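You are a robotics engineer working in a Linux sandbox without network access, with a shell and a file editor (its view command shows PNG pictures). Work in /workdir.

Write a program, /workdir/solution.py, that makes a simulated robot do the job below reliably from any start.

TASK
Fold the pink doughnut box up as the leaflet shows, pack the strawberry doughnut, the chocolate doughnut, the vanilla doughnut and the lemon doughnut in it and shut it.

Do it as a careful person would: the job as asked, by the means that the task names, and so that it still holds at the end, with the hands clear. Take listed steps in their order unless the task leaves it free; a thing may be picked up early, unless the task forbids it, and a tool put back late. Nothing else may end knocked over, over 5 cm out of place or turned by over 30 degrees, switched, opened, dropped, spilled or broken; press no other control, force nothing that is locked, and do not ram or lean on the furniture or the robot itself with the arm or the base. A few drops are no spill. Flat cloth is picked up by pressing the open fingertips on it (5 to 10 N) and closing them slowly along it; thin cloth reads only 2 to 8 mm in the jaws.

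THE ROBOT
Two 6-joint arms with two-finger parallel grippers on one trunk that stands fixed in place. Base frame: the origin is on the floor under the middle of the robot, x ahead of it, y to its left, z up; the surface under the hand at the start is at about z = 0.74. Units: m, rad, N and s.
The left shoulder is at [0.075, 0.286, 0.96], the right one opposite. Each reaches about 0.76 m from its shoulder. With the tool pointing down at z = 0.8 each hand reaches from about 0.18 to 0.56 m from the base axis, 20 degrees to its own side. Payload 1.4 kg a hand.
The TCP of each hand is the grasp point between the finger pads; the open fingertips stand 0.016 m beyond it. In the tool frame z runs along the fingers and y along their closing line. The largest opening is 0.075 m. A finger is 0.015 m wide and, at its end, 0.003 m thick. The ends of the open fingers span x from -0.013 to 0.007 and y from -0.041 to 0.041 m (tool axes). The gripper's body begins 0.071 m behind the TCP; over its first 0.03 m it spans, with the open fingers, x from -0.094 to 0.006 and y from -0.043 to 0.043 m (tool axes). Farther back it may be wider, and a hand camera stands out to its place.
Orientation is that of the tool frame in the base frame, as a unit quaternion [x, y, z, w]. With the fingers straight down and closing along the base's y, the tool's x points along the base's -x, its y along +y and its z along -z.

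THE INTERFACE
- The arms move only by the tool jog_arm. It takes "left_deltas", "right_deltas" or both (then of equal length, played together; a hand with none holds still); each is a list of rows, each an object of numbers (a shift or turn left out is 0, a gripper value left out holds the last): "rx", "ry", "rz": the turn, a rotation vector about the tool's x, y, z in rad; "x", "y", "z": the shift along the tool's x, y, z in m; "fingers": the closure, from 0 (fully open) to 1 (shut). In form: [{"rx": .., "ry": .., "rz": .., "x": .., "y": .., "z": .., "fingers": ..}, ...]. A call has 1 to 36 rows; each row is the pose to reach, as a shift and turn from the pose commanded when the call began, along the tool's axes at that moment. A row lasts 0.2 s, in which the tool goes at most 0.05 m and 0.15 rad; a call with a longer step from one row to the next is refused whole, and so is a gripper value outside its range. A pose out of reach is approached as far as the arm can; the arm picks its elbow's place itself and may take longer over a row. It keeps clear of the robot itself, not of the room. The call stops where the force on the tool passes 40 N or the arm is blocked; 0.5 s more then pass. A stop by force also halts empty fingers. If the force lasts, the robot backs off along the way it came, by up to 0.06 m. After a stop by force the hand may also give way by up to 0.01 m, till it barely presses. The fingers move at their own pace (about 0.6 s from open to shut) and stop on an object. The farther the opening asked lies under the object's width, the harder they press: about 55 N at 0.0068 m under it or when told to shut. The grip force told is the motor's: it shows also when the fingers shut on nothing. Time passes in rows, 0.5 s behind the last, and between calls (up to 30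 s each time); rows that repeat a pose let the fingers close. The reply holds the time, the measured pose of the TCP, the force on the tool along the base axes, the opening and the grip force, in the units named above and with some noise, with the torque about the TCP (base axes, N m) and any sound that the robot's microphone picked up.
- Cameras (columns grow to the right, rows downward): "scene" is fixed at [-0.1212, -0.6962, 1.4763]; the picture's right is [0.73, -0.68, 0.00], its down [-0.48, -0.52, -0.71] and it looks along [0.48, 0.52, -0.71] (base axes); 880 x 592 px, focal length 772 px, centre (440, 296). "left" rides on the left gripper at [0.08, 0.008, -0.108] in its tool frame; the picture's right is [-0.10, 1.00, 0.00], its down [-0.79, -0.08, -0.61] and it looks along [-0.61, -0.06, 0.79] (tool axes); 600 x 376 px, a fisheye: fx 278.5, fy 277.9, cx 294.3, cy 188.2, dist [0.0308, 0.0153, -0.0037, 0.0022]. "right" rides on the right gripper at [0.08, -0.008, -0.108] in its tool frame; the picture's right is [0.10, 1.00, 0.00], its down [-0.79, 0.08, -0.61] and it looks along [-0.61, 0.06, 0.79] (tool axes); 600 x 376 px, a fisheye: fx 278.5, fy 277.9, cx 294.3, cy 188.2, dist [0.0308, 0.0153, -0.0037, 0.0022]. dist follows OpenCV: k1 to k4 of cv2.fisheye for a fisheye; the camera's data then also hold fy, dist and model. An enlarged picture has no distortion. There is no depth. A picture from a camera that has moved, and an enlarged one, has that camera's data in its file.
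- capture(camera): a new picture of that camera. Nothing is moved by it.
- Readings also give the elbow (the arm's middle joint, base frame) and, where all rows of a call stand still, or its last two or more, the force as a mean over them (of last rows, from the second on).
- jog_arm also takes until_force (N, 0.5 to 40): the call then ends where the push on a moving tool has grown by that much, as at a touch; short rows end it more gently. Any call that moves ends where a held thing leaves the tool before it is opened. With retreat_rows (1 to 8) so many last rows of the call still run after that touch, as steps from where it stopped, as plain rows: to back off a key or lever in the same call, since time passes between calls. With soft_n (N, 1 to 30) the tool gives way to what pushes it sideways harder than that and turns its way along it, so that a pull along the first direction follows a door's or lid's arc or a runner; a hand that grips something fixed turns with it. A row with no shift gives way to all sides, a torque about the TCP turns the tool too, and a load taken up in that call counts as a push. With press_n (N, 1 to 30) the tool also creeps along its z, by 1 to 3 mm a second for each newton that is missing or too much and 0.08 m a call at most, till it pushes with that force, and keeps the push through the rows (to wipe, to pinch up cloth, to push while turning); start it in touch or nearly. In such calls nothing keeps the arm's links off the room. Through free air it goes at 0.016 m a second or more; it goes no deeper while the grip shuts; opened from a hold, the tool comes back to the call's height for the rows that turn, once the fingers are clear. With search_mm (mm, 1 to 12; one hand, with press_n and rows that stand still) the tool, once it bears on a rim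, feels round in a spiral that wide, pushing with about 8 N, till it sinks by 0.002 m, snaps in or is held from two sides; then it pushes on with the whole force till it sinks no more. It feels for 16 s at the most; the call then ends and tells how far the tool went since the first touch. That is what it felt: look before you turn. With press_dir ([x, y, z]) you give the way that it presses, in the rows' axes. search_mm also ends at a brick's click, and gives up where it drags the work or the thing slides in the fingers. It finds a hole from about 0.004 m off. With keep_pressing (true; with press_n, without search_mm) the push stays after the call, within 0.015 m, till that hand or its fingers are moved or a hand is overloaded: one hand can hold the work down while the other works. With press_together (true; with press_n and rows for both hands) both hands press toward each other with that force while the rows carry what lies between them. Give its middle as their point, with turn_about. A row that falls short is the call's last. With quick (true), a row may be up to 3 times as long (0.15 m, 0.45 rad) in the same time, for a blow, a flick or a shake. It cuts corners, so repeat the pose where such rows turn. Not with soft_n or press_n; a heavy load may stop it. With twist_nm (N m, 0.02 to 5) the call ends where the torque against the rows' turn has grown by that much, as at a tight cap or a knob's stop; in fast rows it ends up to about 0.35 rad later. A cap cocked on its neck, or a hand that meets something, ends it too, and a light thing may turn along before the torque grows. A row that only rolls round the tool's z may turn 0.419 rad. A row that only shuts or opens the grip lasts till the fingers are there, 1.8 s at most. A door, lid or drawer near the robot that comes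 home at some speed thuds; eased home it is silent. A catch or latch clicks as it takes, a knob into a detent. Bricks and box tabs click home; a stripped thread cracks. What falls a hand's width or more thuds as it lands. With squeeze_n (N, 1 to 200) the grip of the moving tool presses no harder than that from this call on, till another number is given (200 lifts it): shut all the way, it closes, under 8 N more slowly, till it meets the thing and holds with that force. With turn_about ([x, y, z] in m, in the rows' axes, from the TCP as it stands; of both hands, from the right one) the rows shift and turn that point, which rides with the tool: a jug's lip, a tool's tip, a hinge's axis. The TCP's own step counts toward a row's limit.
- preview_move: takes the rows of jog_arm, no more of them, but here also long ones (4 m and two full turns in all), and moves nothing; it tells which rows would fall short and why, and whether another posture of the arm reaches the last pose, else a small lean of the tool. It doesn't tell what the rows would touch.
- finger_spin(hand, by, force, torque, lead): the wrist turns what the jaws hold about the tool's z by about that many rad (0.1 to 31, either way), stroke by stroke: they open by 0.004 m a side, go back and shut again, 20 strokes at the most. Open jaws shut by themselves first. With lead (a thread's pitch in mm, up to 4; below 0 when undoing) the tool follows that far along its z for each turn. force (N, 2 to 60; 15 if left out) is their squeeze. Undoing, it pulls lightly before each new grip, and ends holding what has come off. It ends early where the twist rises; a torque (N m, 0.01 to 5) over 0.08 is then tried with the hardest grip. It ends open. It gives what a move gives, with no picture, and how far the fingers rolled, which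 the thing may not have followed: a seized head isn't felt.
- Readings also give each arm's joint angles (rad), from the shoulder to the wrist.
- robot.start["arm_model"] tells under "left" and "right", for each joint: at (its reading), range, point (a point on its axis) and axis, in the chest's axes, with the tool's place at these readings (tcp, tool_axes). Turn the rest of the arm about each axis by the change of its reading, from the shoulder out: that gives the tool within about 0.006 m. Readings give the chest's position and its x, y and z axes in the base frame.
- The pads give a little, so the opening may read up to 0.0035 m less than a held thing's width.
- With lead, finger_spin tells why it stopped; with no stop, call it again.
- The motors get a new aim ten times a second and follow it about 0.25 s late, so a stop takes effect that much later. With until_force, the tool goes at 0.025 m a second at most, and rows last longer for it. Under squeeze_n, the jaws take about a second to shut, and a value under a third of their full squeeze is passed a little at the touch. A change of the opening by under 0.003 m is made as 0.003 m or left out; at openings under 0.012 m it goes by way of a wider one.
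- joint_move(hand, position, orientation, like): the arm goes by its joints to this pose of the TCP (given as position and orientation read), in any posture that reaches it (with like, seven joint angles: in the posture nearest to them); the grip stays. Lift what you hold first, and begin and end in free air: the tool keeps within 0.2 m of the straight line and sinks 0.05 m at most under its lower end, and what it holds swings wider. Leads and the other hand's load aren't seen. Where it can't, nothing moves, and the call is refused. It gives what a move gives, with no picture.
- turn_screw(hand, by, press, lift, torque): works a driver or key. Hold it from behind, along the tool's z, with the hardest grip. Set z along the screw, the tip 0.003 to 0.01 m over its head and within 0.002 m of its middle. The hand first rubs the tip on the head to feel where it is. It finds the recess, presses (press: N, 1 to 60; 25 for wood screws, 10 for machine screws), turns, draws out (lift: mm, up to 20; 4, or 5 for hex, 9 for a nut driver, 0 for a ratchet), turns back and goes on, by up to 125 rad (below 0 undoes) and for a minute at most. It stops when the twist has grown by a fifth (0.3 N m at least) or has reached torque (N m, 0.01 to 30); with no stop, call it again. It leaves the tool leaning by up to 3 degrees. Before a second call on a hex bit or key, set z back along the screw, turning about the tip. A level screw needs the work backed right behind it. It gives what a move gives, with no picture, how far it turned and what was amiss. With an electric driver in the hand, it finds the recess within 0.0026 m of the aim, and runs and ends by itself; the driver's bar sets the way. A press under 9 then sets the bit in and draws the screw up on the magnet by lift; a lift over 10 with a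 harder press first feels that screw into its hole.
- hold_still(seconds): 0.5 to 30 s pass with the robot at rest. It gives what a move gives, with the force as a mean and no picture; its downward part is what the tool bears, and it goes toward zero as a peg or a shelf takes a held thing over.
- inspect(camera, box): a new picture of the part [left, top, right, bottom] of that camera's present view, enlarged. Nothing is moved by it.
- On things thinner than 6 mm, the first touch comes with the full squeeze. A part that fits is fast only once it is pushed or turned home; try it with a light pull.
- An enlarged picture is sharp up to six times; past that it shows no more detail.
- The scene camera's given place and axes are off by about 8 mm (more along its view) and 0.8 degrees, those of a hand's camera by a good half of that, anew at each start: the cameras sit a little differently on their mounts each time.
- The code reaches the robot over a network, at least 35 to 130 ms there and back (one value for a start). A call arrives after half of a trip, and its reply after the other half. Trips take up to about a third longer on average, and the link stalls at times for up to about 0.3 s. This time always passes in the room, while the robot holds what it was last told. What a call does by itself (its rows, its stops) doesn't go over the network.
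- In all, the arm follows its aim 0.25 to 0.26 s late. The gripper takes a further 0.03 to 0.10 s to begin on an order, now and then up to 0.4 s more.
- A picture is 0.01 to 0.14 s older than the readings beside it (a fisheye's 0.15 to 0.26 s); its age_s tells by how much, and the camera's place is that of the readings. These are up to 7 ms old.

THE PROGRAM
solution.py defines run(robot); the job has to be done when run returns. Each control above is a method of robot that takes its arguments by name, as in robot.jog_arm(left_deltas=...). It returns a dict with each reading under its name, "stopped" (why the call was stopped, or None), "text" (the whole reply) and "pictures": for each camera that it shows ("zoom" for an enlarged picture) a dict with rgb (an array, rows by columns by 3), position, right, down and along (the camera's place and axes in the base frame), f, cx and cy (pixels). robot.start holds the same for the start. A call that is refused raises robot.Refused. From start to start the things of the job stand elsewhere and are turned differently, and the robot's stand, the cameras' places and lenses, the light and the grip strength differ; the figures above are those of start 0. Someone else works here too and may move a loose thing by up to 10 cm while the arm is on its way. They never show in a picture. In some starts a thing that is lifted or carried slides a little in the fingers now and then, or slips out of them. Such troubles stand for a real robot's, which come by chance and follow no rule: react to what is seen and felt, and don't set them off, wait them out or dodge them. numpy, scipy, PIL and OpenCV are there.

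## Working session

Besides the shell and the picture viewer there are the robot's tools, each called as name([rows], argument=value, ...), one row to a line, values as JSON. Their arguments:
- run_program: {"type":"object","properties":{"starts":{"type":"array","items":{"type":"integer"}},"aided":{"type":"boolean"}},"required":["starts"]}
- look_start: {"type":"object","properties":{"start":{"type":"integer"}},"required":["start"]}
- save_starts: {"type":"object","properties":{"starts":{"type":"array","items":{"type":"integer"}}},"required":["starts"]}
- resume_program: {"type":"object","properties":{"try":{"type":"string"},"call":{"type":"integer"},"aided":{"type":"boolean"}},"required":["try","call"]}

Start 0 reads:
time: 0.0
left_position: [0.2626, 0.0666, 1.0118]
left_orientation: [0.005, 1.0, -0.008, -0.002]
left_wrist_force: [0.1, 0.1, 0.2]
left_torque: [0.03, -0.02, -0.01]
left_grip_width: 0.075
left_gripper_force: 0.1
left_joint angles: [0.752, 0.262, 0.0, 1.403, 1.47, 1.559, 0.742]
left_elbow: [0.1251, 0.2399, 1.215]
right_position: [0.2986, -0.147, 1.0122]
right_orientation: [-0.003, 1.0, 0.005, 0.0]
right_wrist_force: [-0.2, -1.0, -0.5]
right_torque: [0.0, -0.05, 0.0]
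right_grip_width: 0.075
right_gripper_force: 0.1
right_joint angles: [0.49, 0.192, 0.0, 1.487, 1.459, 1.56, 0.485]
right_elbow: [0.1219, -0.2668, 1.2189]
chest position: [-0.0001, 0.0, 0.9602]
chest axes: [[1.0, -0.0004, 0.0], [0.0004, 1.0, 0.0], [0.0, 0.0, 1.0]]
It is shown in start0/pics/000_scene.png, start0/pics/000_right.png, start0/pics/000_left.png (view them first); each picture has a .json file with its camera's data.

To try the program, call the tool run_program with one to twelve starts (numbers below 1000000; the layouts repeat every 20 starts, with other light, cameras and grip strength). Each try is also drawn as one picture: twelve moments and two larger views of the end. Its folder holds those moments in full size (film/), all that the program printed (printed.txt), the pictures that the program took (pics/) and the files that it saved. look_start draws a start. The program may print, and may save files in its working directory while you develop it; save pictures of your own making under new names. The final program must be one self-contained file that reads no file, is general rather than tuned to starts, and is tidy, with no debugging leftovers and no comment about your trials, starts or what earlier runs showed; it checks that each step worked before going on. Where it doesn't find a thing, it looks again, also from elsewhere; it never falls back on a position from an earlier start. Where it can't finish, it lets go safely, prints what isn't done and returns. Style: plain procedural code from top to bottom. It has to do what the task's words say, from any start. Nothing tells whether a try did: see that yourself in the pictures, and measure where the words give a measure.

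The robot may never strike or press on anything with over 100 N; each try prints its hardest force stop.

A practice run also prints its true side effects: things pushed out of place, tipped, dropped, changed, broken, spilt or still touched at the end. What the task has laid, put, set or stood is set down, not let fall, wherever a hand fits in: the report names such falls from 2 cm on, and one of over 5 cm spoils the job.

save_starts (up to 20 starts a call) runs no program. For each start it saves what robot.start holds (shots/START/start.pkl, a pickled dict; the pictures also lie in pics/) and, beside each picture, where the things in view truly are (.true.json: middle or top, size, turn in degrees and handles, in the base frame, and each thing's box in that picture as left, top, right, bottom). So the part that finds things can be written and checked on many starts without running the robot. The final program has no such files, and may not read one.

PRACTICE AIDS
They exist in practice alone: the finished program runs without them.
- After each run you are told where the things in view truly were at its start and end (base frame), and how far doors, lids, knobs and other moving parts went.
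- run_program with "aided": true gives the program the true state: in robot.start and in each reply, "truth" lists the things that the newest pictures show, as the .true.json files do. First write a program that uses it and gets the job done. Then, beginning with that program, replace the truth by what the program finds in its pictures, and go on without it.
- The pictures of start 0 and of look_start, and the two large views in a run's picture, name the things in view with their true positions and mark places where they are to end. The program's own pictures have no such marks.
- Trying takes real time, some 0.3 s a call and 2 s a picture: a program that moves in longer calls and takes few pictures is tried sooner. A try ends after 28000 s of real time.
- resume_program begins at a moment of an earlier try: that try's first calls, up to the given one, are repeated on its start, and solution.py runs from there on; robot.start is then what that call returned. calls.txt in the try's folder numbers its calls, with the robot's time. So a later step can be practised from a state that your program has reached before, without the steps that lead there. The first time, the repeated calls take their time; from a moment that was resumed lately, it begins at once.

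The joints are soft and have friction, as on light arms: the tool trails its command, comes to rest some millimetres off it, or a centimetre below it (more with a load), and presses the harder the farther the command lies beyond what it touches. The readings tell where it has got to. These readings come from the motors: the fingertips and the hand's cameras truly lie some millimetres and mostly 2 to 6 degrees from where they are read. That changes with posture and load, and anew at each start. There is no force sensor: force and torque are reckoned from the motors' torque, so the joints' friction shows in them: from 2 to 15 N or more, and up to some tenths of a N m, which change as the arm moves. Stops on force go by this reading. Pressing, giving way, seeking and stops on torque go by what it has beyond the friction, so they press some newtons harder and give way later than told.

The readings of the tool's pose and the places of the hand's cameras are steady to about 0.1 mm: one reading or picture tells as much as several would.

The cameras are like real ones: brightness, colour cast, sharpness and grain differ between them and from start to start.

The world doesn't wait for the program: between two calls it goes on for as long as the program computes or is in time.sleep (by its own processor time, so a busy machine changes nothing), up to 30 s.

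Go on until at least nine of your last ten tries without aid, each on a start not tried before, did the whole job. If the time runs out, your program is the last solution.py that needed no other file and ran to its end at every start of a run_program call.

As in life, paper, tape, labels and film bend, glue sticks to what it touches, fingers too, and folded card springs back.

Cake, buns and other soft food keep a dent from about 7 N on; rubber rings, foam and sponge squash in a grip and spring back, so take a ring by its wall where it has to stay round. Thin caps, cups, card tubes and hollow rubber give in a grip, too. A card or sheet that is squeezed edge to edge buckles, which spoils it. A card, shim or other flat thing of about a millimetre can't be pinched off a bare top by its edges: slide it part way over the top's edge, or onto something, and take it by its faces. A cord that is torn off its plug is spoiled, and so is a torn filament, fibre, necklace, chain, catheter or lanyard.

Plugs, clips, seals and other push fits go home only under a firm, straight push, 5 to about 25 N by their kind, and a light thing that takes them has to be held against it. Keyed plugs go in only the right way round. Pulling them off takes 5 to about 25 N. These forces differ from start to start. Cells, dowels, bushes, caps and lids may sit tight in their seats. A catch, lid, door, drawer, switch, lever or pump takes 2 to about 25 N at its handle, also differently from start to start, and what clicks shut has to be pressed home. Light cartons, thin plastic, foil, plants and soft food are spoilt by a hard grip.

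```bash
cd /workdir; ls -laR . | head -50; cat start0/pics/*.json; nproc; free -g; python3 -c "import cv2, scipy, numpy; print(cv2.__version__, scipy.__version__, numpy.__version__)"
```

```text
.:
total 16
drwxr-xr-x  4 agent agent 4096 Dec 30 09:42 .
drwxr-xr-x 22 root  root  4096 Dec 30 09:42 ..
drwxr-xr-x  2 agent agent 4096 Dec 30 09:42 pics
drwxr-xr-x  3 agent agent 4096 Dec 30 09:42 start0

./pics:
total 8
drwxr-xr-x 2 agent agent 4096 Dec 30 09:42 .
drwxr-xr-x 4 agent agent 4096 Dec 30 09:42 ..

./start0:
total 12
drwxr-xr-x 3 agent agent 4096 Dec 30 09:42 .
drwxr-xr-x 4 agent agent 4096 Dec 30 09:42 ..
drwxr-xr-x 2 agent agent 4096 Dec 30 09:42 pics

./start0/pics:
total 1396
drwxr-xr-x 2 agent agent   4096 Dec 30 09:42 .
drwxr-xr-x 3 agent agent   4096 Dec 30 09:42 ..
-rw-r--r-- 1 agent agent    274 Jan  1  1970 000_left.json
-rw-r--r-- 1 agent agent 374286 Jan  1  1970 000_left.png
-rw-r--r-- 1 agent agent    273 Jan  1  1970 000_right.json
-rw-r--r-- 1 agent agent 348824 Jan  1  1970 000_right.png
-rw-r--r-- 1 agent agent    200 Jan  1  1970 000_scene.json
-rw-r--r-- 1 agent agent 677827 Jan  1  1970 000_scene.png
{"position": [0.1834, 0.0771, 1.1192], "right": [0.1068, 0.9942, -0.015], "down": [0.7883, -0.0755, 0.6107], "along": [0.606, -0.0769, -0.7917], "f": 278.5, "cx": 294.3, "cy": 188.2, "fy": 277.9, "dist": [0.0308, 0.0153, -0.0037, 0.0022], "model": "fisheye", "age_s": 0.189}{"position": [0.219, -0.1553, 1.1204], "right": [-0.1041, 0.9945, 0.0115], "down": [0.787, 0.0754, 0.6123], "along": [0.6081, 0.0728, -0.7905], "f": 278.5, "cx": 294.3, "cy": 188.2, "fy": 277.9, "dist": [0.0308, 0.0153, -0.0037, 0.0022], "model": "fisheye", "age_s": 0.205}{"position": [-0.1212, -0.6962, 1.4763], "right": [0.7349, -0.6781, 0.0], "down": [-0.4797, -0.5199, -0.7069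], "along": [0.4793, 0.5195, -0.7074], "f": 772.0, "cx": 440.0, "cy": 296.0, "age_s": 0.034}2
               total        used        free      shared  buff/cache   available
Mem:               3           0           3           0           0           3
Swap:              0           0           0
4.12.0 1.16.1 2.3.5
```

View /workdir/start0/pics/000_scene.png

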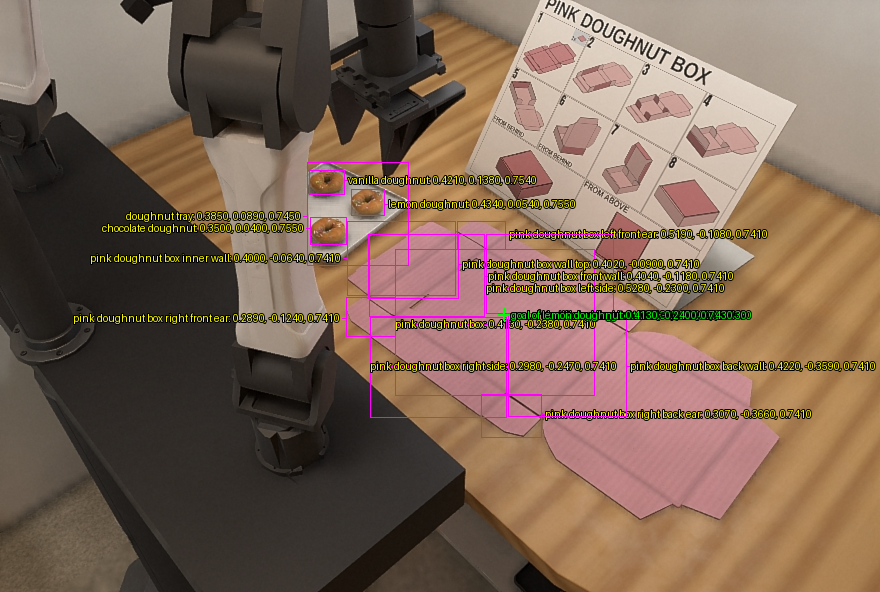

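View /workdir/start0/pics/000_right.png

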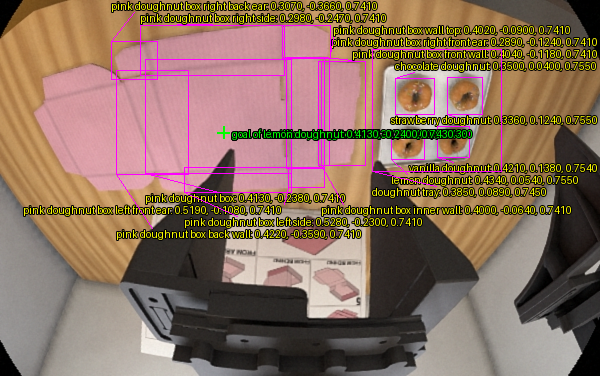

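View /workdir/start0/pics/000_left.png

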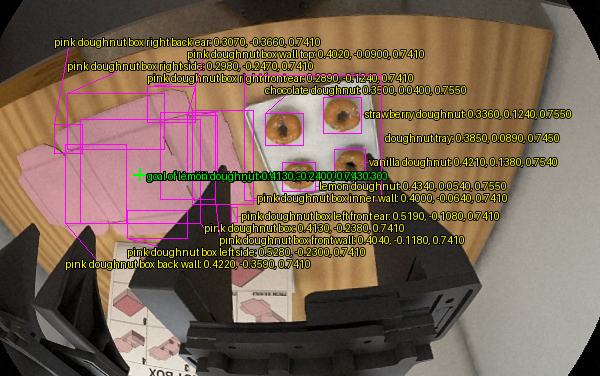

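save_starts(starts=[0,1,2,3,4,5,6,7,8,9,10,11,12,13,14,15,16,17,18,19])

```text
shots/0: start.pkl, pics/000_scene.true.json, pics/000_right.true.json, pics/000_left.true.json
shots/1: start.pkl, pics/000_scene.true.json, pics/000_right.true.json, pics/000_left.true.json
shots/2: start.pkl, pics/000_scene.true.json, pics/000_right.true.json, pics/000_left.true.json
shots/3: start.pkl, pics/000_scene.true.json, pics/000_right.true.json, pics/000_left.true.json
shots/4: start.pkl, pics/000_scene.true.json, pics/000_right.true.json, pics/000_left.true.json
shots/5: start.pkl, pics/000_scene.true.json, pics/000_right.true.json, pics/000_left.true.json
shots/6: start.pkl, pics/000_scene.true.json, pics/000_right.true.json, pics/000_left.true.json
shots/7: start.pkl, pics/000_scene.true.json, pics/000_right.true.json, pics/000_left.true.json
shots/8: start.pkl, pics/000_scene.true.json, pics/000_right.true.json, pics/000_left.true.json
shots/9: start.pkl, pics/000_scene.true.json, pics/000_right.true.json, pics/000_left.true.json
shots/10: start.pkl, pics/000_scene.true.json, pics/000_right.true.json, pics/000_left.true.json
shots/11: start.pkl, pics/000_scene.true.json, pics/000_right.true.json, pics/000_left.true.json
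shots/12: start.pkl, pics/000_scene.true.json, pics/000_right.true.json, pics/000_left.true.json
shots/13: start.pkl, pics/000_scene.true.json, pics/000_right.true.json, pics/000_left.true.json
shots/14: start.pkl, pics/000_scene.true.json, pics/000_right.true.json, pics/000_left.true.json
shots/15: start.pkl, pics/000_scene.true.json, pics/000_right.true.json, pics/000_left.true.json
shots/16: start.pkl, pics/000_scene.true.json, pics/000_right.true.json, pics/000_left.true.json
shots/17: start.pkl, pics/000_scene.true.json, pics/000_right.true.json, pics/000_left.true.json
shots/18: start.pkl, pics/000_scene.true.json, pics/000_right.true.json, pics/000_left.true.json
shots/19: start.pkl, pics/000_scene.true.json, pics/000_right.true.json, pics/000_left.true.json
```

```bash
cd /workdir; ls -R shots | head -30; cat shots/0/pics/*scene*.true.json
```

```text
shots:
0
1
10
11
12
13
14
15
16
17
18
19
2
3
4
5
6
7
8
9

shots/0:
pics
start.pkl

shots/0/pics:
000_left.json
000_left.png
000_left.true.json
{"time_s": 0.0, "things": [{"name": "pink doughnut box", "centre": [0.413, -0.238, 0.741], "size": [0.183, 0.193, 0.003], "yaw": -176.0, "tilt": 0, "foot_top_z": [0.74, 0.743], "box": [395, 249, 594, 395]}, {"name": "strawberry doughnut", "centre": [0.336, 0.124, 0.755], "size": [0.052, 0.052, 0.022], "yaw": -171.0, "tilt": 2, "foot_top_z": [0.742, 0.767]}, {"name": "pink doughnut box inside", "top": [0.413, -0.24, 0.743], "size": [0.156, 0.156], "yaw": -176.0}, {"name": "chocolate doughnut", "centre": [0.35, 0.04, 0.755], "size": [0.054, 0.05, 0.022], "yaw": -101.0, "tilt": 2, "foot_top_z": [0.743, 0.766], "box": [310, 217, 346, 244]}, {"name": "vanilla doughnut", "centre": [0.421, 0.138, 0.754], "size": [0.055, 0.05, 0.021], "yaw": -31.0, "tilt": 1, "foot_top_z": [0.743,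 0.766], "box": [309, 170, 344, 194]}, {"name": "lemon doughnut", "centre": [0.434, 0.054, 0.755], "size": [0.052, 0.052, 0.022], "yaw": 39.0, "tilt": 2, "foot_top_z": [0.742, 0.767], "box": [351, 189, 384, 215]}, {"name": "pink doughnut box right front ear", "centre": [0.289, -0.124, 0.741], "handles": [[0.291, -0.101, 0.741]], "moves": "turns", "axis": [1.0, 0.07, 0.0], "pivot": [0.29, -0.154, 0.741], "now": -0.0, "shut_open": [90.0, 0.0], "box": [346, 297, 395, 336]}, {"name": "pink doughnut box right side", "centre": [0.298, -0.247, 0.741], "moves": "turns", "axis": [-0.07, 1.0, 0.0], "pivot": [0.322, -0.245, 0.741], "now": 0.0, "shut_open": [90.0, 0.0], "box": [370, 317, 506, 417]}, {"name": "pink doughnut box front wall", "centre": [0.404, -0.118, 0.741], "moves": "turns", "axis": [1.0, 0.07, 0.0], "pivot": [0.406, -0.142, 0.741], "now": -0.0, "shut_open": [90.0, 0.0], "box": [369, 234, 484, 316]}, {"name": "pink doughnut box wall top", "centre": [0.402, -0.09, 0.741], "moves": "turns", "axis": [1.0, 0.07, 0.0], "pivot": [0.402, -0.094, 0.741], "now": 0.0, "shut_open": [90.0, 0.0], "box": [368, 234, 458, 298]}, {"name": "doughnut tray", "centre": [0.385, 0.089, 0.745], "size": [0.18, 0.18, 0.011], "yaw": -81.0, "tilt": 0, "foot_top_z": [0.74, 0.751], "box": [307, 162, 408, 265]}, {"name": "pink doughnut box inner wall", "centre": [0.4, -0.064, 0.741], "handles": [[0.399, -0.048, 0.741]], "moves": "turns", "axis": [1.0, 0.07, 0.0], "pivot": [0.402, -0.087, 0.741], "now": 0.0, "shut_open": [90.0, 0.0], "box": [347, 221, 455, 295]}, {"name": "pink doughnut box left front ear", "centre": [0.519, -0.108, 0.741], "handles": [[0.508, -0.086, 0.741]], "moves": "turns", "axis": [1.0, 0.07, 0.0], "pivot": [0.522, -0.137, 0.741], "now": -0.0, "shut_open": [90.0, 0.0], "box":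 [457, 221, 505, 249]}, {"name": "pink doughnut box right back ear", "centre": [0.307, -0.366, 0.741], "handles": [[0.312, -0.387, 0.741]], "moves": "turns", "axis": [-1.0, -0.07, 0.0], "pivot": [0.304, -0.34, 0.741], "now": 0.0, "shut_open": [90.0, 0.0], "box": [481, 394, 541, 437]}, {"name": "pink doughnut box left side", "centre": [0.528, -0.23, 0.741], "moves": "turns", "axis": [0.07, -1.0, 0.0], "pivot": [0.504, -0.232, 0.741], "now": 0.0, "shut_open": [90.0, 0.0], "box": [486, 234, 613, 313]}, {"name": "pink doughnut box back wall", "centre": [0.422, -0.359, 0.741], "moves": "turns", "axis": [-1.0, -0.07, 0.0], "pivot": [0.42, -0.334, 0.741], "now": 0.0, "shut_open": [90.0, 0.0], "box": [508, 313, 626, 416]}]}
```

```bash
cd /workdir; python3 -c "
import pickle, json
s=pickle.load(open('shots/0/start.pkl','rb'))
for k,v in s.items():
    if k=='pictures':
        for c,p in v.items(): print(c,{a:(b if a!='rgb' else b.shape) for a,b in p.items()})
    else: print(k,v)
for c in ['left','right']:
    for t in json.load(open(f'shots/0/pics/000_{c}.true.json'))['things']: print(c,t)
"
python3 -c "
import cv2, numpy as np
ims=[cv2.resize(cv2.imread(f'/workdir/shots/{i}/pics/000_scene.png'),(440,296),interpolation=cv2.INTER_AREA) for i in range(20)]
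cv2.imwrite('/workdir/pics/all.png',np.vstack([np.hstack(ims[i*4:i*4+4]) for i in range(5)]))
"
```

```text
stopped None
text time: 0.0
left_position: [0.2626, 0.0666, 1.0118]
left_orientation: [0.005, 1.0, -0.008, -0.002]
left_wrist_force: [0.1, 0.1, 0.2]
left_torque: [0.03, -0.02, -0.01]
left_grip_width: 0.075
left_gripper_force: 0.1
left_joint angles: [0.752, 0.262, 0.0, 1.403, 1.47, 1.559, 0.742]
left_elbow: [0.1251, 0.2399, 1.215]
right_position: [0.2986, -0.147, 1.0122]
right_orientation: [-0.003, 1.0, 0.005, 0.0]
right_wrist_force: [-0.2, -1.0, -0.5]
right_torque: [0.0, -0.05, 0.0]
right_grip_width: 0.075
right_gripper_force: 0.1
right_joint angles: [0.49, 0.192, 0.0, 1.487, 1.459, 1.56, 0.485]
right_elbow: [0.1219, -0.2668, 1.2189]
chest position: [-0.0001, 0.0, 0.9602]
chest axes: [[1.0, -0.0004, 0.0], [0.0004, 1.0, 0.0], [0.0, 0.0, 1.0]]
time 0.0
left_position [0.2626, 0.0666, 1.0118]
left_orientation [0.005, 1.0, -0.008, -0.002]
left_wrist_force [0.1, 0.1, 0.2]
left_torque [0.03, -0.02, -0.01]
left_grip_width 0.075
left_gripper_force 0.1
left_joint angles [0.752, 0.262, 0.0, 1.403, 1.47, 1.559, 0.742]
left_elbow [0.1251, 0.2399, 1.215]
right_position [0.2986, -0.147, 1.0122]
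right_orientation [-0.003, 1.0, 0.005, 0.0]
right_wrist_force [-0.2, -1.0, -0.5]
right_torque [0.0, -0.05, 0.0]
right_grip_width 0.075
right_gripper_force 0.1
right_joint angles [0.49, 0.192, 0.0, 1.487, 1.459, 1.56, 0.485]
right_elbow [0.1219, -0.2668, 1.2189]
chest position [-0.0001, 0.0, 0.9602]
chest axes [[1.0, -0.0004, 0.0], [0.0004, 1.0, 0.0], [0.0, 0.0, 1.0]]
scene {'position': array([-0.1212, -0.6962,  1.4763]), 'right': array([ 0.7349, -0.6781,  0.    ]), 'down': array([-0.4797, -0.5199, -0.7069]), 'along': array([ 0.4793,  0.5195, -0.7074]), 'f': 772.0, 'cx': 440.0, 'cy': 296.0, 'age_s': 0.034, 'rgb': (592, 880, 3)}
right {'position': array([ 0.219 , -0.1553,  1.1204]), 'right': array([-0.1041,  0.9945,  0.0115]), 'down': array([0.787 , 0.0754, 0.6123]), 'along': array([ 0.6081,  0.0728, -0.7905]), 'f': 278.5, 'cx': 294.3, 'cy': 188.2, 'fy': 277.9, 'dist': array([ 0.0308,  0.0153, -0.0037,  0.0022]), 'model': 'fisheye', 'age_s': 0.205, 'rgb': (376, 600, 3)}
left {'position': array([0.1834, 0.0771, 1.1192]), 'right': array([ 0.1068,  0.9942, -0.015 ]), 'down': array([ 0.7883, -0.0755,  0.6107]), 'along': array([ 0.606 , -0.0769, -0.7917]), 'f': 278.5, 'cx': 294.3, 'cy': 188.2, 'fy': 277.9, 'dist': array([ 0.0308,  0.0153, -0.0037,  0.0022]), 'model': 'fisheye', 'age_s': 0.189, 'rgb': (376, 600, 3)}
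arm_model {'left': {'at': [0.75224, 0.26197, 0.0, 1.40272, 1.46887, 1.55771, 0.74159], 'range': [[-2.58309, 3.01942], [-1.53589, 2.05949], [0.0, 0.0], [0.03491, 3.05433], [-1.53589, 1.53589], [0.03491, 3.10669], [-2.05949, 2.05949]], 'point': [[0.06, 0.3, -0.0409], [0.0746, 0.2863, 0.0], [0.0746, 0.2863, 0.0], [0.1245, 0.2396, 0.255], [0.3067, 0.0691, 0.2918], [0.336, 0.0417, 0.2181], [0.3071, 0.0682, 0.1825]], 'axis': [[0.0, 0.0, -1.0], [0.6832, 0.7302, 0.0], [0.0, 0.0, 0.0], [0.6832, 0.7302, 0.0], [0.6832, 0.7302, 0.0], [0.7302, -0.6832, 0.0081], [0.003, 0.015, 0.9999]], 'slides': [False, False, False, False, False, False, False], 'tcp': [0.2627, 0.0667, 0.0516], 'tool_axes': [[-0.9999, 0.0106, 0.0028], [0.0105, 0.9998, -0.015], [-0.003, -0.015, -0.9999]]}, 'right': {'at': [0.49114, 0.19199, 0.0, 1.48667, 1.45822, 1.56085, 0.4859], 'range': [[-2.58309, 3.01942], [-1.53589, 2.05949], [0.0, 0.0], [0.03491, 3.05433], [-1.53589, 1.53589], [0.03491, 3.10669], [-2.05949, 2.05949]], 'point': [[0.06, -0.3, -0.0409], [0.0776, -0.2905, 0.0], [0.0776, -0.2905, 0.0], [0.122, -0.2668, 0.2592], [0.3425, -0.1489, 0.2925], [0.3777, -0.1301, 0.2186], [0.3428, -0.1483, 0.1832]], 'axis': [[0.0, 0.0, 1.0], [-0.4717, 0.8818, 0.0], [0.0, 0.0, 0.0], [-0.4717, 0.8818, 0.0], [-0.4717, 0.8818, 0.0], [-0.8818, -0.4717, -0.0048], [-0.0005, 0.011, -0.9999]], 'slides': [False, False, False, False, False, False, False], 'tcp': [0.2987, -0.1471, 0.0522], 'tool_axes': [[-1.0, -0.0054, 0.0004], [-0.0054, 0.9999, 0.011], [-0.0005, 0.011, -0.9999]]}}
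left {'name': 'pink doughnut box', 'centre': [0.413, -0.238, 0.741], 'size': [0.183, 0.193, 0.003], 'yaw': -176.0, 'tilt': 0, 'foot_top_z': [0.74, 0.743], 'box': [80, 119, 200, 223]}
left {'name': 'strawberry doughnut', 'centre': [0.336, 0.124, 0.755], 'size': [0.052, 0.052, 0.022], 'yaw': -171.0, 'tilt': 2, 'foot_top_z': [0.742, 0.767], 'box': [323, 97, 361, 133]}
left {'name': 'pink doughnut box inside', 'top': [0.413, -0.24, 0.743], 'size': [0.156, 0.156], 'yaw': -176.0}
left {'name': 'chocolate doughnut', 'centre': [0.35, 0.04, 0.755], 'size': [0.054, 0.05, 0.022], 'yaw': -101.0, 'tilt': 2, 'foot_top_z': [0.743, 0.766], 'box': [265, 113, 303, 145]}
left {'name': 'vanilla doughnut', 'centre': [0.421, 0.138, 0.754], 'size': [0.055, 0.05, 0.021], 'yaw': -31.0, 'tilt': 1, 'foot_top_z': [0.743, 0.766], 'box': [334, 149, 365, 180]}
left {'name': 'lemon doughnut', 'centre': [0.434, 0.054, 0.755], 'size': [0.052, 0.052, 0.022], 'yaw': 39.0, 'tilt': 2, 'foot_top_z': [0.742, 0.767], 'box': [282, 162, 315, 191]}
left {'name': 'pink doughnut box right front ear', 'centre': [0.289, -0.124, 0.741], 'handles': [[0.291, -0.101, 0.741]], 'moves': 'turns', 'axis': [1.0, 0.07, 0.0], 'pivot': [0.29, -0.154, 0.741], 'now': -0.0, 'shut_open': [90.0, 0.0], 'box': [147, 86, 195, 122]}
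left {'name': 'pink doughnut box right side', 'centre': [0.298, -0.247, 0.741], 'moves': 'turns', 'axis': [-0.07, 1.0, 0.0], 'pivot': [0.322, -0.245, 0.741], 'now': 0.0, 'shut_open': [90.0, 0.0], 'box': [67, 93, 164, 149]}
left {'name': 'pink doughnut box front wall', 'centre': [0.404, -0.118, 0.741], 'moves': 'turns', 'axis': [1.0, 0.07, 0.0], 'pivot': [0.406, -0.142, 0.741], 'now': -0.0, 'shut_open': [90.0, 0.0], 'box': [160, 112, 215, 199]}
left {'name': 'pink doughnut box wall top', 'centre': [0.402, -0.09, 0.741], 'moves': 'turns', 'axis': [1.0, 0.07, 0.0], 'pivot': [0.402, -0.094, 0.741], 'now': 0.0, 'shut_open': [90.0, 0.0], 'box': [187, 115, 217, 176]}
left {'name': 'doughnut tray', 'centre': [0.385, 0.089, 0.745], 'size': [0.18, 0.18, 0.011], 'yaw': -81.0, 'tilt': 0, 'foot_top_z': [0.74, 0.751], 'box': [244, 75, 381, 200]}
left {'name': 'pink doughnut box inner wall', 'centre': [0.4, -0.064, 0.741], 'handles': [[0.399, -0.048, 0.741]], 'moves': 'turns', 'axis': [1.0, 0.07, 0.0], 'pivot': [0.402, -0.087, 0.741], 'now': 0.0, 'shut_open': [90.0, 0.0], 'box': [192, 110, 253, 204]}
left {'name': 'pink doughnut box left front ear', 'centre': [0.519, -0.108, 0.741], 'handles': [[0.508, -0.086, 0.741]], 'moves': 'turns', 'axis': [1.0, 0.07, 0.0], 'pivot': [0.522, -0.137, 0.741], 'now': -0.0, 'shut_open': [90.0, 0.0], 'box': [231, 207, 237, 222]}
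left {'name': 'pink doughnut box right back ear', 'centre': [0.307, -0.366, 0.741], 'handles': [[0.312, -0.387, 0.741]], 'moves': 'turns', 'axis': [-1.0, -0.07, 0.0], 'pivot': [0.304, -0.34, 0.741], 'now': 0.0, 'shut_open': [90.0, 0.0], 'box': [54, 124, 82, 153]}
left {'name': 'pink doughnut box left side', 'centre': [0.528, -0.23, 0.741], 'moves': 'turns', 'axis': [0.07, -1.0, 0.0], 'pivot': [0.504, -0.232, 0.741], 'now': 0.0, 'shut_open': [90.0, 0.0], 'box': [127, 210, 187, 238]}
left {'name': 'pink doughnut box back wall', 'centre': [0.422, -0.359, 0.741], 'moves': 'turns', 'axis': [-1.0, -0.07, 0.0], 'pivot': [0.42, -0.334, 0.741], 'now': 0.0, 'shut_open': [90.0, 0.0], 'box': [65, 144, 126, 223]}
right {'name': 'pink doughnut box', 'centre': [0.413, -0.238, 0.741], 'size': [0.183, 0.193, 0.003], 'yaw': -176.0, 'tilt': 0, 'foot_top_z': [0.74, 0.743], 'box': [145, 59, 291, 173]}
right {'name': 'strawberry doughnut', 'centre': [0.336, 0.124, 0.755], 'size': [0.052, 0.052, 0.022], 'yaw': -171.0, 'tilt': 2, 'foot_top_z': [0.742, 0.767], 'box': [447, 77, 482, 114]}
right {'name': 'pink doughnut box inside', 'top': [0.413, -0.24, 0.743], 'size': [0.156, 0.156], 'yaw': -176.0}
right {'name': 'chocolate doughnut', 'centre': [0.35, 0.04, 0.755], 'size': [0.054, 0.05, 0.022], 'yaw': -101.0, 'tilt': 2, 'foot_top_z': [0.743, 0.766], 'box': [395, 78, 434, 114]}
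right {'name': 'vanilla doughnut', 'centre': [0.421, 0.138, 0.754], 'size': [0.055, 0.05, 0.021], 'yaw': -31.0, 'tilt': 1, 'foot_top_z': [0.743, 0.766], 'box': [437, 126, 469, 157]}
right {'name': 'lemon doughnut', 'centre': [0.434, 0.054, 0.755], 'size': [0.052, 0.052, 0.022], 'yaw': 39.0, 'tilt': 2, 'foot_top_z': [0.742, 0.767], 'box': [391, 130, 424, 159]}
right {'name': 'pink doughnut box right front ear', 'centre': [0.289, -0.124, 0.741], 'handles': [[0.291, -0.101, 0.741]], 'moves': 'turns', 'axis': [1.0, 0.07, 0.0], 'pivot': [0.29, -0.154, 0.741], 'now': -0.0, 'shut_open': [90.0, 0.0], 'box': [282, 25, 330, 58]}
right {'name': 'pink doughnut box right side', 'centre': [0.298, -0.247, 0.741], 'moves': 'turns', 'axis': [-0.07, 1.0, 0.0], 'pivot': [0.322, -0.245, 0.741], 'now': 0.0, 'shut_open': [90.0, 0.0], 'box': [140, 25, 284, 75]}
right {'name': 'pink doughnut box front wall', 'centre': [0.404, -0.118, 0.741], 'moves': 'turns', 'axis': [1.0, 0.07, 0.0], 'pivot': [0.406, -0.142, 0.741], 'now': -0.0, 'shut_open': [90.0, 0.0], 'box': [286, 57, 324, 168]}
right {'name': 'pink doughnut box wall top', 'centre': [0.402, -0.09, 0.741], 'moves': 'turns', 'axis': [1.0, 0.07, 0.0], 'pivot': [0.402, -0.094, 0.741], 'now': 0.0, 'shut_open': [90.0, 0.0], 'box': [318, 61, 329, 165]}
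right {'name': 'doughnut tray', 'centre': [0.385, 0.089, 0.745], 'size': [0.18, 0.18, 0.011], 'yaw': -81.0, 'tilt': 0, 'foot_top_z': [0.74, 0.751], 'box': [372, 49, 501, 171]}
right {'name': 'pink doughnut box inner wall', 'centre': [0.4, -0.064, 0.741], 'handles': [[0.399, -0.048, 0.741]], 'moves': 'turns', 'axis': [1.0, 0.07, 0.0], 'pivot': [0.402, -0.087, 0.741], 'now': 0.0, 'shut_open': [90.0, 0.0], 'box': [321, 61, 365, 165]}
right {'name': 'pink doughnut box left front ear', 'centre': [0.519, -0.108, 0.741], 'handles': [[0.508, -0.086, 0.741]], 'moves': 'turns', 'axis': [1.0, 0.07, 0.0], 'pivot': [0.522, -0.137, 0.741], 'now': -0.0, 'shut_open': [90.0, 0.0], 'box': [288, 167, 324, 187]}
right {'name': 'pink doughnut box right back ear', 'centre': [0.307, -0.366, 0.741], 'handles': [[0.312, -0.387, 0.741]], 'moves': 'turns', 'axis': [-1.0, -0.07, 0.0], 'pivot': [0.304, -0.34, 0.741], 'now': 0.0, 'shut_open': [90.0, 0.0], 'box': [111, 41, 157, 79]}
right {'name': 'pink doughnut box left side', 'centre': [0.528, -0.23, 0.741], 'moves': 'turns', 'axis': [0.07, -1.0, 0.0], 'pivot': [0.504, -0.232, 0.741], 'now': 0.0, 'shut_open': [90.0, 0.0], 'box': [184, 167, 291, 192]}
right {'name': 'pink doughnut box back wall', 'centre': [0.422, -0.359, 0.741], 'moves': 'turns', 'axis': [-1.0, -0.07, 0.0], 'pivot': [0.42, -0.334, 0.741], 'now': 0.0, 'shut_open': [90.0, 0.0], 'box': [116, 70, 188, 174]}
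```

View /workdir/pics/all.png

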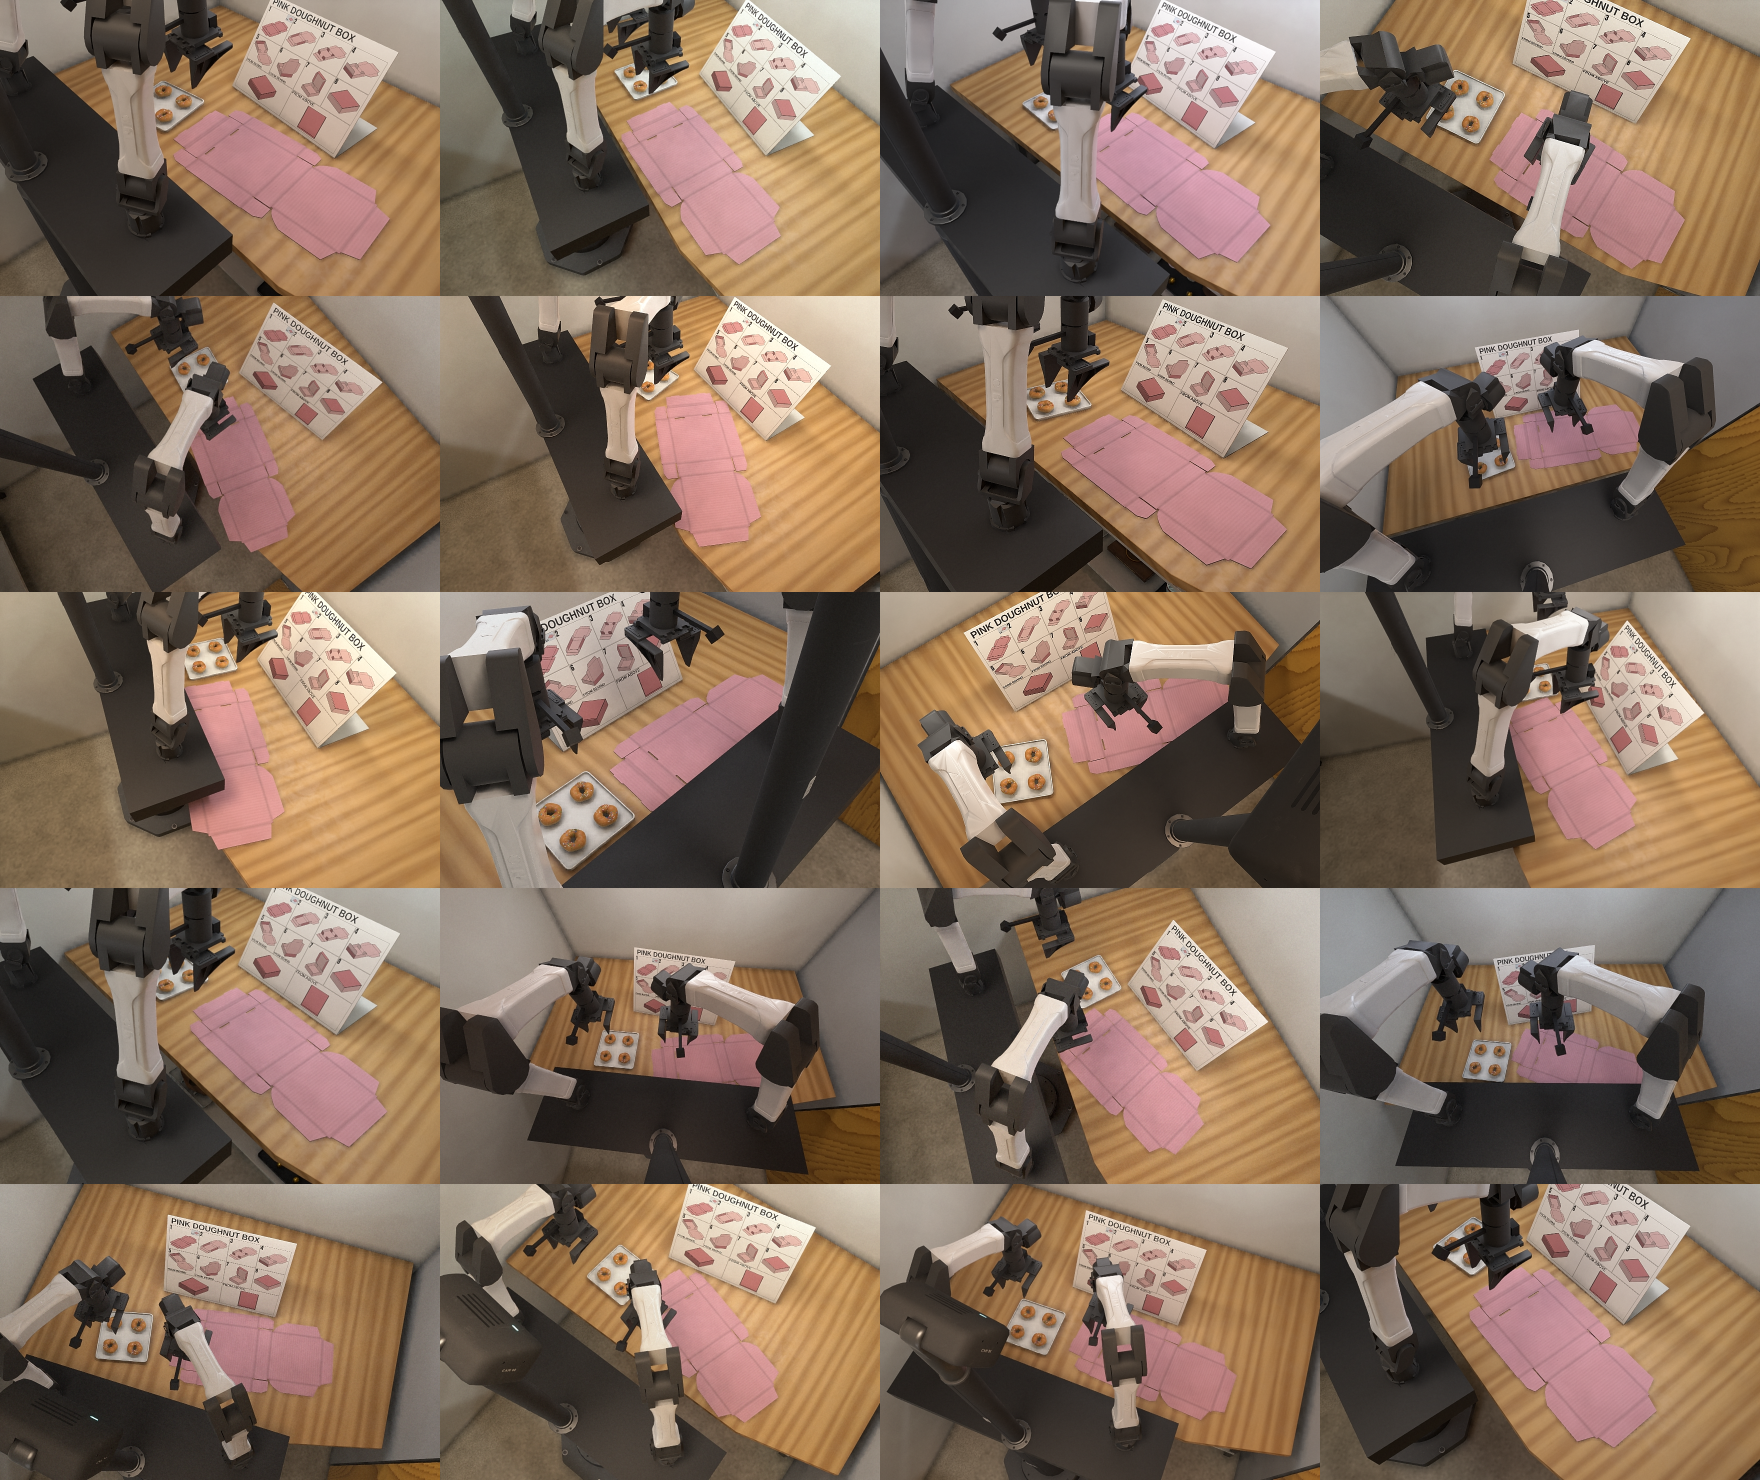

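```bash
cd /workdir; cat > solution.py <<'E'
import numpy as np, cv2
def run(robot):
    print([a for a in dir(robot) if not a.startswith('_')])
    boxes=[[460,0,810,300],[510,15,620,105],[560,40,670,125],[610,65,720,150],[670,95,780,185],[480,65,590,155],[530,95,640,180],[580,120,690,210],[640,155,750,245],[470,130,580,220],[570,195,680,280],[335,205,640,445],[520,310,800,530],[335,210,520,340],[555,22,600,55]]
    for i,b in enumerate(boxes):
        r=robot.inspect(camera='scene',box=b)
        p=r['pictures']['zoom']
        print(p['rgb'].shape, p['f'])
        cv2.imwrite(f'z{i}.png',p['rgb'][...,::-1])
    print(r['text'])
    print(r.keys())
    for t in robot.start['truth']: print(t)
E
python3 -c "
import json,glob
for i in range(20):
    d={}
    for f in glob.glob(f'/workdir/shots/{i}/pics/*.true.json'):
        for t in json.load(open(f))['things']: d[t['name']]=t
    b=d['pink doughnut box']; t=d['doughnut tray']
    print(i,b['centre'],b['size'],b['yaw'],b['foot_top_z'],'|',t['centre'],t['yaw'],t['size'], [d[k]['size'] for k in d if k.endswith('doughnut')][:2], len(d))
print(d.keys())
"
```

```text
0 [0.413, -0.238, 0.741] [0.183, 0.193, 0.003] -176.0 [0.74, 0.743] | [0.385, 0.089, 0.745] -81.0 [0.18, 0.18, 0.011] [[0.052, 0.052, 0.022], [0.054, 0.05, 0.022]] 16
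1 [0.357, -0.261, 0.741] [0.183, 0.193, 0.003] -177.0 [0.74, 0.743] | [0.412, 0.093, 0.745] -89.0 [0.18, 0.18, 0.011] [[0.052, 0.052, 0.022], [0.054, 0.05, 0.022]] 16
2 [0.439, -0.141, 0.741] [0.183, 0.193, 0.003] 176.0 [0.74, 0.743] | [0.438, 0.201, 0.745] -94.0 [0.18, 0.18, 0.011] [[0.052, 0.052, 0.022], [0.054, 0.05, 0.022]] 16
3 [0.372, -0.25, 0.741] [0.183, 0.193, 0.003] 176.0 [0.74, 0.743] | [0.405, 0.097, 0.745] -87.0 [0.18, 0.18, 0.011] [[0.052, 0.052, 0.022], [0.054, 0.05, 0.022]] 16
4 [0.387, -0.168, 0.741] [0.183, 0.193, 0.003] 167.0 [0.74, 0.743] | [0.454, 0.162, 0.745] -96.0 [0.18, 0.18, 0.011] [[0.052, 0.052, 0.022], [0.054, 0.05, 0.022]] 16
5 [0.382, -0.197, 0.741] [0.183, 0.193, 0.003] 158.0 [0.74, 0.743] | [0.367, 0.143, 0.745] -73.0 [0.18, 0.18, 0.011] [[0.052, 0.052, 0.022], [0.054, 0.05, 0.022]] 16
6 [0.446, -0.261, 0.741] [0.183, 0.193, 0.003] 179.0 [0.74, 0.743] | [0.464, 0.108, 0.745] -108.0 [0.18, 0.18, 0.011] [[0.052, 0.052, 0.022], [0.054, 0.05, 0.022]] 16
7 [0.421, -0.231, 0.741] [0.183, 0.193, 0.003] 174.0 [0.74, 0.743] | [0.404, 0.09, 0.745] -83.0 [0.18, 0.18, 0.011] [[0.052, 0.052, 0.022], [0.054, 0.05, 0.022]] 16
8 [0.226, -0.209, 0.741] [0.183, 0.193, 0.003] 170.0 [0.74, 0.743] | [0.311, 0.103, 0.745] -94.0 [0.18, 0.18, 0.011] [[0.052, 0.052, 0.022], [0.054, 0.05, 0.022]] 16
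9 [0.283, -0.228, 0.741] [0.183, 0.193, 0.003] 178.0 [0.74, 0.743] | [0.319, 0.098, 0.745] -90.0 [0.18, 0.18, 0.011] [[0.052, 0.052, 0.022], [0.054, 0.05, 0.022]] 16
10 [0.305, -0.088, 0.741] [0.183, 0.193, 0.003] 159.0 [0.74, 0.743] | [0.368, 0.273, 0.745] -115.0 [0.18, 0.18, 0.011] [[0.052, 0.052, 0.022], [0.054, 0.05, 0.022]] 16
11 [0.304, -0.108, 0.741] [0.183, 0.193, 0.003] -166.0 [0.74, 0.743] | [0.3, 0.195, 0.745] -90.0 [0.18, 0.18, 0.011] [[0.052, 0.052, 0.022], [0.054, 0.05, 0.022]] 16
12 [0.474, -0.212, 0.741] [0.183, 0.193, 0.003] 177.0 [0.74, 0.743] | [0.452, 0.163, 0.745] -97.0 [0.18, 0.18, 0.011] [[0.052, 0.052, 0.022], [0.054, 0.05, 0.022]] 16
13 [0.266, -0.125, 0.741] [0.183, 0.193, 0.003] -169.0 [0.74, 0.743] | [0.3, 0.245, 0.745] -90.0 [0.18, 0.18, 0.011] [[0.052, 0.052, 0.022], [0.054, 0.05, 0.022]] 16
14 [0.433, -0.083, 0.741] [0.183, 0.193, 0.003] -158.0 [0.74, 0.743] | [0.465, 0.242, 0.745] -81.0 [0.18, 0.18, 0.011] [[0.052, 0.052, 0.022], [0.054, 0.05, 0.022]] 16
15 [0.303, -0.067, 0.741] [0.183, 0.193, 0.003] 160.0 [0.74, 0.743] | [0.287, 0.248, 0.745] -95.0 [0.18, 0.18, 0.011] [[0.052, 0.052, 0.022], [0.054, 0.05, 0.022]] 16
16 [0.403, -0.172, 0.741] [0.183, 0.193, 0.003] -171.0 [0.74, 0.743] | [0.34, 0.192, 0.745] -77.0 [0.18, 0.18, 0.011] [[0.052, 0.052, 0.022], [0.054, 0.05, 0.022]] 16
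17 [0.467, -0.107, 0.741] [0.183, 0.193, 0.003] 162.0 [0.74, 0.743] | [0.462, 0.21, 0.745] -94.0 [0.18, 0.18, 0.011] [[0.052, 0.052, 0.022], [0.054, 0.05, 0.022]] 16
18 [0.374, -0.207, 0.741] [0.183, 0.193, 0.003] 177.0 [0.74, 0.743] | [0.336, 0.148, 0.745] -89.0 [0.18, 0.18, 0.011] [[0.052, 0.052, 0.022], [0.054, 0.05, 0.022]] 16
19 [0.415, -0.319, 0.741] [0.183, 0.193, 0.003] -178.0 [0.74, 0.743] | [0.418, 0.041, 0.745] -76.0 [0.18, 0.18, 0.011] [[0.052, 0.052, 0.022], [0.054, 0.05, 0.022]] 16
dict_keys(['pink doughnut box', 'strawberry doughnut', 'pink doughnut box inside', 'chocolate doughnut', 'vanilla doughnut', 'lemon doughnut', 'pink doughnut box right front ear', 'pink doughnut box right side', 'doughnut tray', 'pink doughnut box front wall', 'pink doughnut box wall top', 'pink doughnut box inner wall', 'pink doughnut box right back ear', 'pink doughnut box left front ear', 'pink doughnut box back wall', 'pink doughnut box left side'])
```

run_program(starts=[0], aided=true)

```text
start 0: the program ran to its end; ended at 2 s after 15 calls; force stops 0; side effects: none; picture: runs/002_start0/film.png
truly, at the start (base frame, m): pink doughnut box middle [0.413, -0.238, 0.741], turned -176.0 degrees; strawberry doughnut middle [0.336, 0.124, 0.755], turned -171.0 degrees; pink doughnut box inside top [0.413, -0.24, 0.743], turned -176.0 degrees; chocolate doughnut middle [0.35, 0.04, 0.755], turned -101.0 degrees; vanilla doughnut middle [0.421, 0.138, 0.754], turned -31.0 degrees; lemon doughnut middle [0.434, 0.054, 0.755], turned 39.0 degrees; pink doughnut box right front ear middle [0.289, -0.124, 0.741], turned to -0.0 degrees (shut 90.0, open 0.0); pink doughnut box right side middle [0.298, -0.247, 0.741], turned to 0.0 degrees (shut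 90.0, open 0.0); pink doughnut box front wall middle [0.404, -0.118, 0.741], turned to -0.0 degrees (shut 90.0, open 0.0); pink doughnut box wall top middle [0.402, -0.09, 0.741], turned to 0.0 degrees (shut 90.0, open 0.0); doughnut tray middle [0.385, 0.089, 0.745], turned -81.0 degrees; pink doughnut box inner wall middle [0.4, -0.064, 0.741], turned to 0.0 degrees (shut 90.0, open 0.0); pink doughnut box left front ear middle [0.519, -0.108, 0.741], turned to -0.0 degrees (shut 90.0, open 0.0); pink doughnut box right back ear middle [0.307, -0.366, 0.741], turned to 0.0 degrees (shut 90.0, open 0.0); pink doughnut box left side middle [0.528, -0.23, 0.741], turned to 0.0 degrees (shut 90.0, open 0.0); pink doughnut box back wall middle [0.422, -0.359, 0.741], turned to 0.0 degrees (shut 90.0, open 0.0)
truly, at the end (base frame, m): pink doughnut box middle [0.413, -0.238, 0.741], turned -176.0 degrees; strawberry doughnut middle [0.336, 0.124, 0.755], turned -171.0 degrees; pink doughnut box inside top [0.413, -0.24, 0.743], turned -176.0 degrees; chocolate doughnut middle [0.35, 0.04, 0.755], turned -101.0 degrees; vanilla doughnut middle [0.421, 0.138, 0.754], turned -31.0 degrees; lemon doughnut middle [0.434, 0.054, 0.755], turned 39.0 degrees; pink doughnut box right front ear middle [0.289, -0.124, 0.741], turned to -0.0 degrees (shut 90.0, open 0.0); pink doughnut box right side middle [0.298, -0.247, 0.741], turned to 0.0 degrees (shut 90.0, open 0.0); pink doughnut box front wall middle [0.404, -0.118, 0.741], turned to -0.0 degrees (shut 90.0, open 0.0); pink doughnut box wall top middle [0.402, -0.09, 0.741], turned to 0.0 degrees (shut 90.0, open 0.0); doughnut tray middle [0.385, 0.089, 0.745], turned -81.0 degrees; pink doughnut box inner wall middle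 [0.4, -0.064, 0.741], turned to 0.0 degrees (shut 90.0, open 0.0); pink doughnut box left front ear middle [0.519, -0.108, 0.741], turned to -0.0 degrees (shut 90.0, open 0.0); pink doughnut box right back ear middle [0.307, -0.366, 0.741], turned to 0.0 degrees (shut 90.0, open 0.0); pink doughnut box left side middle [0.528, -0.23, 0.741], turned to 0.0 degrees (shut 90.0, open 0.0); pink doughnut box back wall middle [0.422, -0.359, 0.741], turned to 0.0 degrees (shut 90.0, open 0.0)
truly, parts that move: pink doughnut box right front ear turns from 90 (shut) to 0 (open) degrees: -0 at the start, -0 to -0 on the way, -0 at the end; pink doughnut box right side turns from 90 (shut) to 0 (open) degrees: 0 at the start, 0 to 0 on the way, 0 at the end; pink doughnut box front wall turns from 90 (shut) to 0 (open) degrees: -0 at the start, -0 to -0 on the way, -0 at the end; pink doughnut box wall top turns from 90 (shut) to 0 (open) degrees: 0 at the start, 0 to 0 on the way, 0 at the end; pink doughnut box inner wall turns from 90 (shut) to 0 (open) degrees: 0 at the start, 0 to 0 on the way, 0 at the end; pink doughnut box left front ear turns from 90 (shut) to 0 (open) degrees: -0 at the start, -0 to -0 on the way, -0 at the end; pink doughnut box right back ear turns from 90 (shut) to 0 (open) degrees: 0 at the start, 0 to 0 on the way, 0 at the end; pink doughnut box left side turns from 90 (shut) to 0 (open) degrees: 0 at the start, 0 to 0 on the way, 0 at the end
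, 0.743], 'size': [0.156, 0.156], 'yaw': -176.0}
{'name': 'chocolate doughnut', 'centre': [0.35, 0.04, 0.755], 'size': [0.054, 0.05, 0.022], 'yaw': -101.0, 'tilt': 2, 'foot_top_z': [0.743, 0.766]}
{'name': 'vanilla doughnut', 'centre': [0.421, 0.138, 0.754], 'size': [0.055, 0.05, 0.021], 'yaw': -31.0, 'tilt': 1, 'foot_top_z': [0.743, 0.766]}
{'name': 'lemon doughnut', 'centre': [0.434, 0.054, 0.755], 'size': [0.052, 0.052, 0.022], 'yaw': 39.0, 'tilt': 2, 'foot_top_z': [0.742, 0.767]}
{'name': 'pink doughnut box right front ear', 'centre': [0.289, -0.124, 0.741], 'handles': [[0.291, -0.101, 0.741]], 'moves': 'turns', 'axis': [1.0, 0.07, 0.0], 'pivot': [0.29, -0.154, 0.741], 'now': -0.0, 'shut_open': [90.0, 0.0]}
{'name': 'pink doughnut box right side', 'centre': [0.298, -0.247, 0.741], 'moves': 'turns', 'axis': [-0.07, 1.0, 0.0], 'pivot': [0.322, -0.245, 0.741], 'now': 0.0, 'shut_open': [90.0, 0.0]}
{'name': 'pink doughnut box front wall', 'centre': [0.404, -0.118, 0.741], 'moves': 'turns', 'axis': [1.0, 0.07, 0.0], 'pivot': [0.406, -0.142, 0.741], 'now': -0.0, 'shut_open': [90.0, 0.0]}
{'name': 'pink doughnut box wall top', 'centre': [0.402, -0.09, 0.741], 'moves': 'turns', 'axis': [1.0, 0.07, 0.0], 'pivot': [0.402, -0.094, 0.741], 'now': 0.0, 'shut_open': [90.0, 0.0]}
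{'name': 'doughnut tray', 'centre': [0.385, 0.089, 0.745], 'size': [0.18, 0.18, 0.011], 'yaw': -81.0, 'tilt': 0, 'foot_top_z': [0.74, 0.751]}
{'name': 'pink doughnut box inner wall', 'centre': [0.4, -0.064, 0.741], 'handles': [[0.399, -0.048, 0.741]], 'moves': 'turns', 'axis': [1.0, 0.07, 0.0], 'pivot': [0.402, -0.087, 0.741], 'now': 0.0, 'shut_open': [90.0, 0.0]}
{'name': 'pink doughnut box left front ear', 'centre': [0.519, -0.108, 0.741], 'handles': [[0.508, -0.086, 0.741]], 'moves': 'turns', 'axis': [1.0, 0.07, 0.0], 'pivot': [0.522, -0.137, 0.741], 'now': -0.0, 'shut_open': [90.0, 0.0]}
{'name': 'pink doughnut box right back ear', 'centre': [0.307, -0.366, 0.741], 'handles': [[0.312, -0.387, 0.741]], 'moves': 'turns', 'axis': [-1.0, -0.07, 0.0], 'pivot': [0.304, -0.34, 0.741], 'now': 0.0, 'shut_open': [90.0, 0.0]}
{'name': 'pink doughnut box left side', 'centre': [0.528, -0.23, 0.741], 'moves': 'turns', 'axis': [0.07, -1.0, 0.0], 'pivot': [0.504, -0.232, 0.741], 'now': 0.0, 'shut_open': [90.0, 0.0]}
{'name': 'pink doughnut box back wall', 'centre': [0.422, -0.359, 0.741], 'moves': 'turns', 'axis': [-1.0, -0.07, 0.0], 'pivot': [0.42, -0.334, 0.741], 'now': 0.0, 'shut_open': [90.0, 0.0]}
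```

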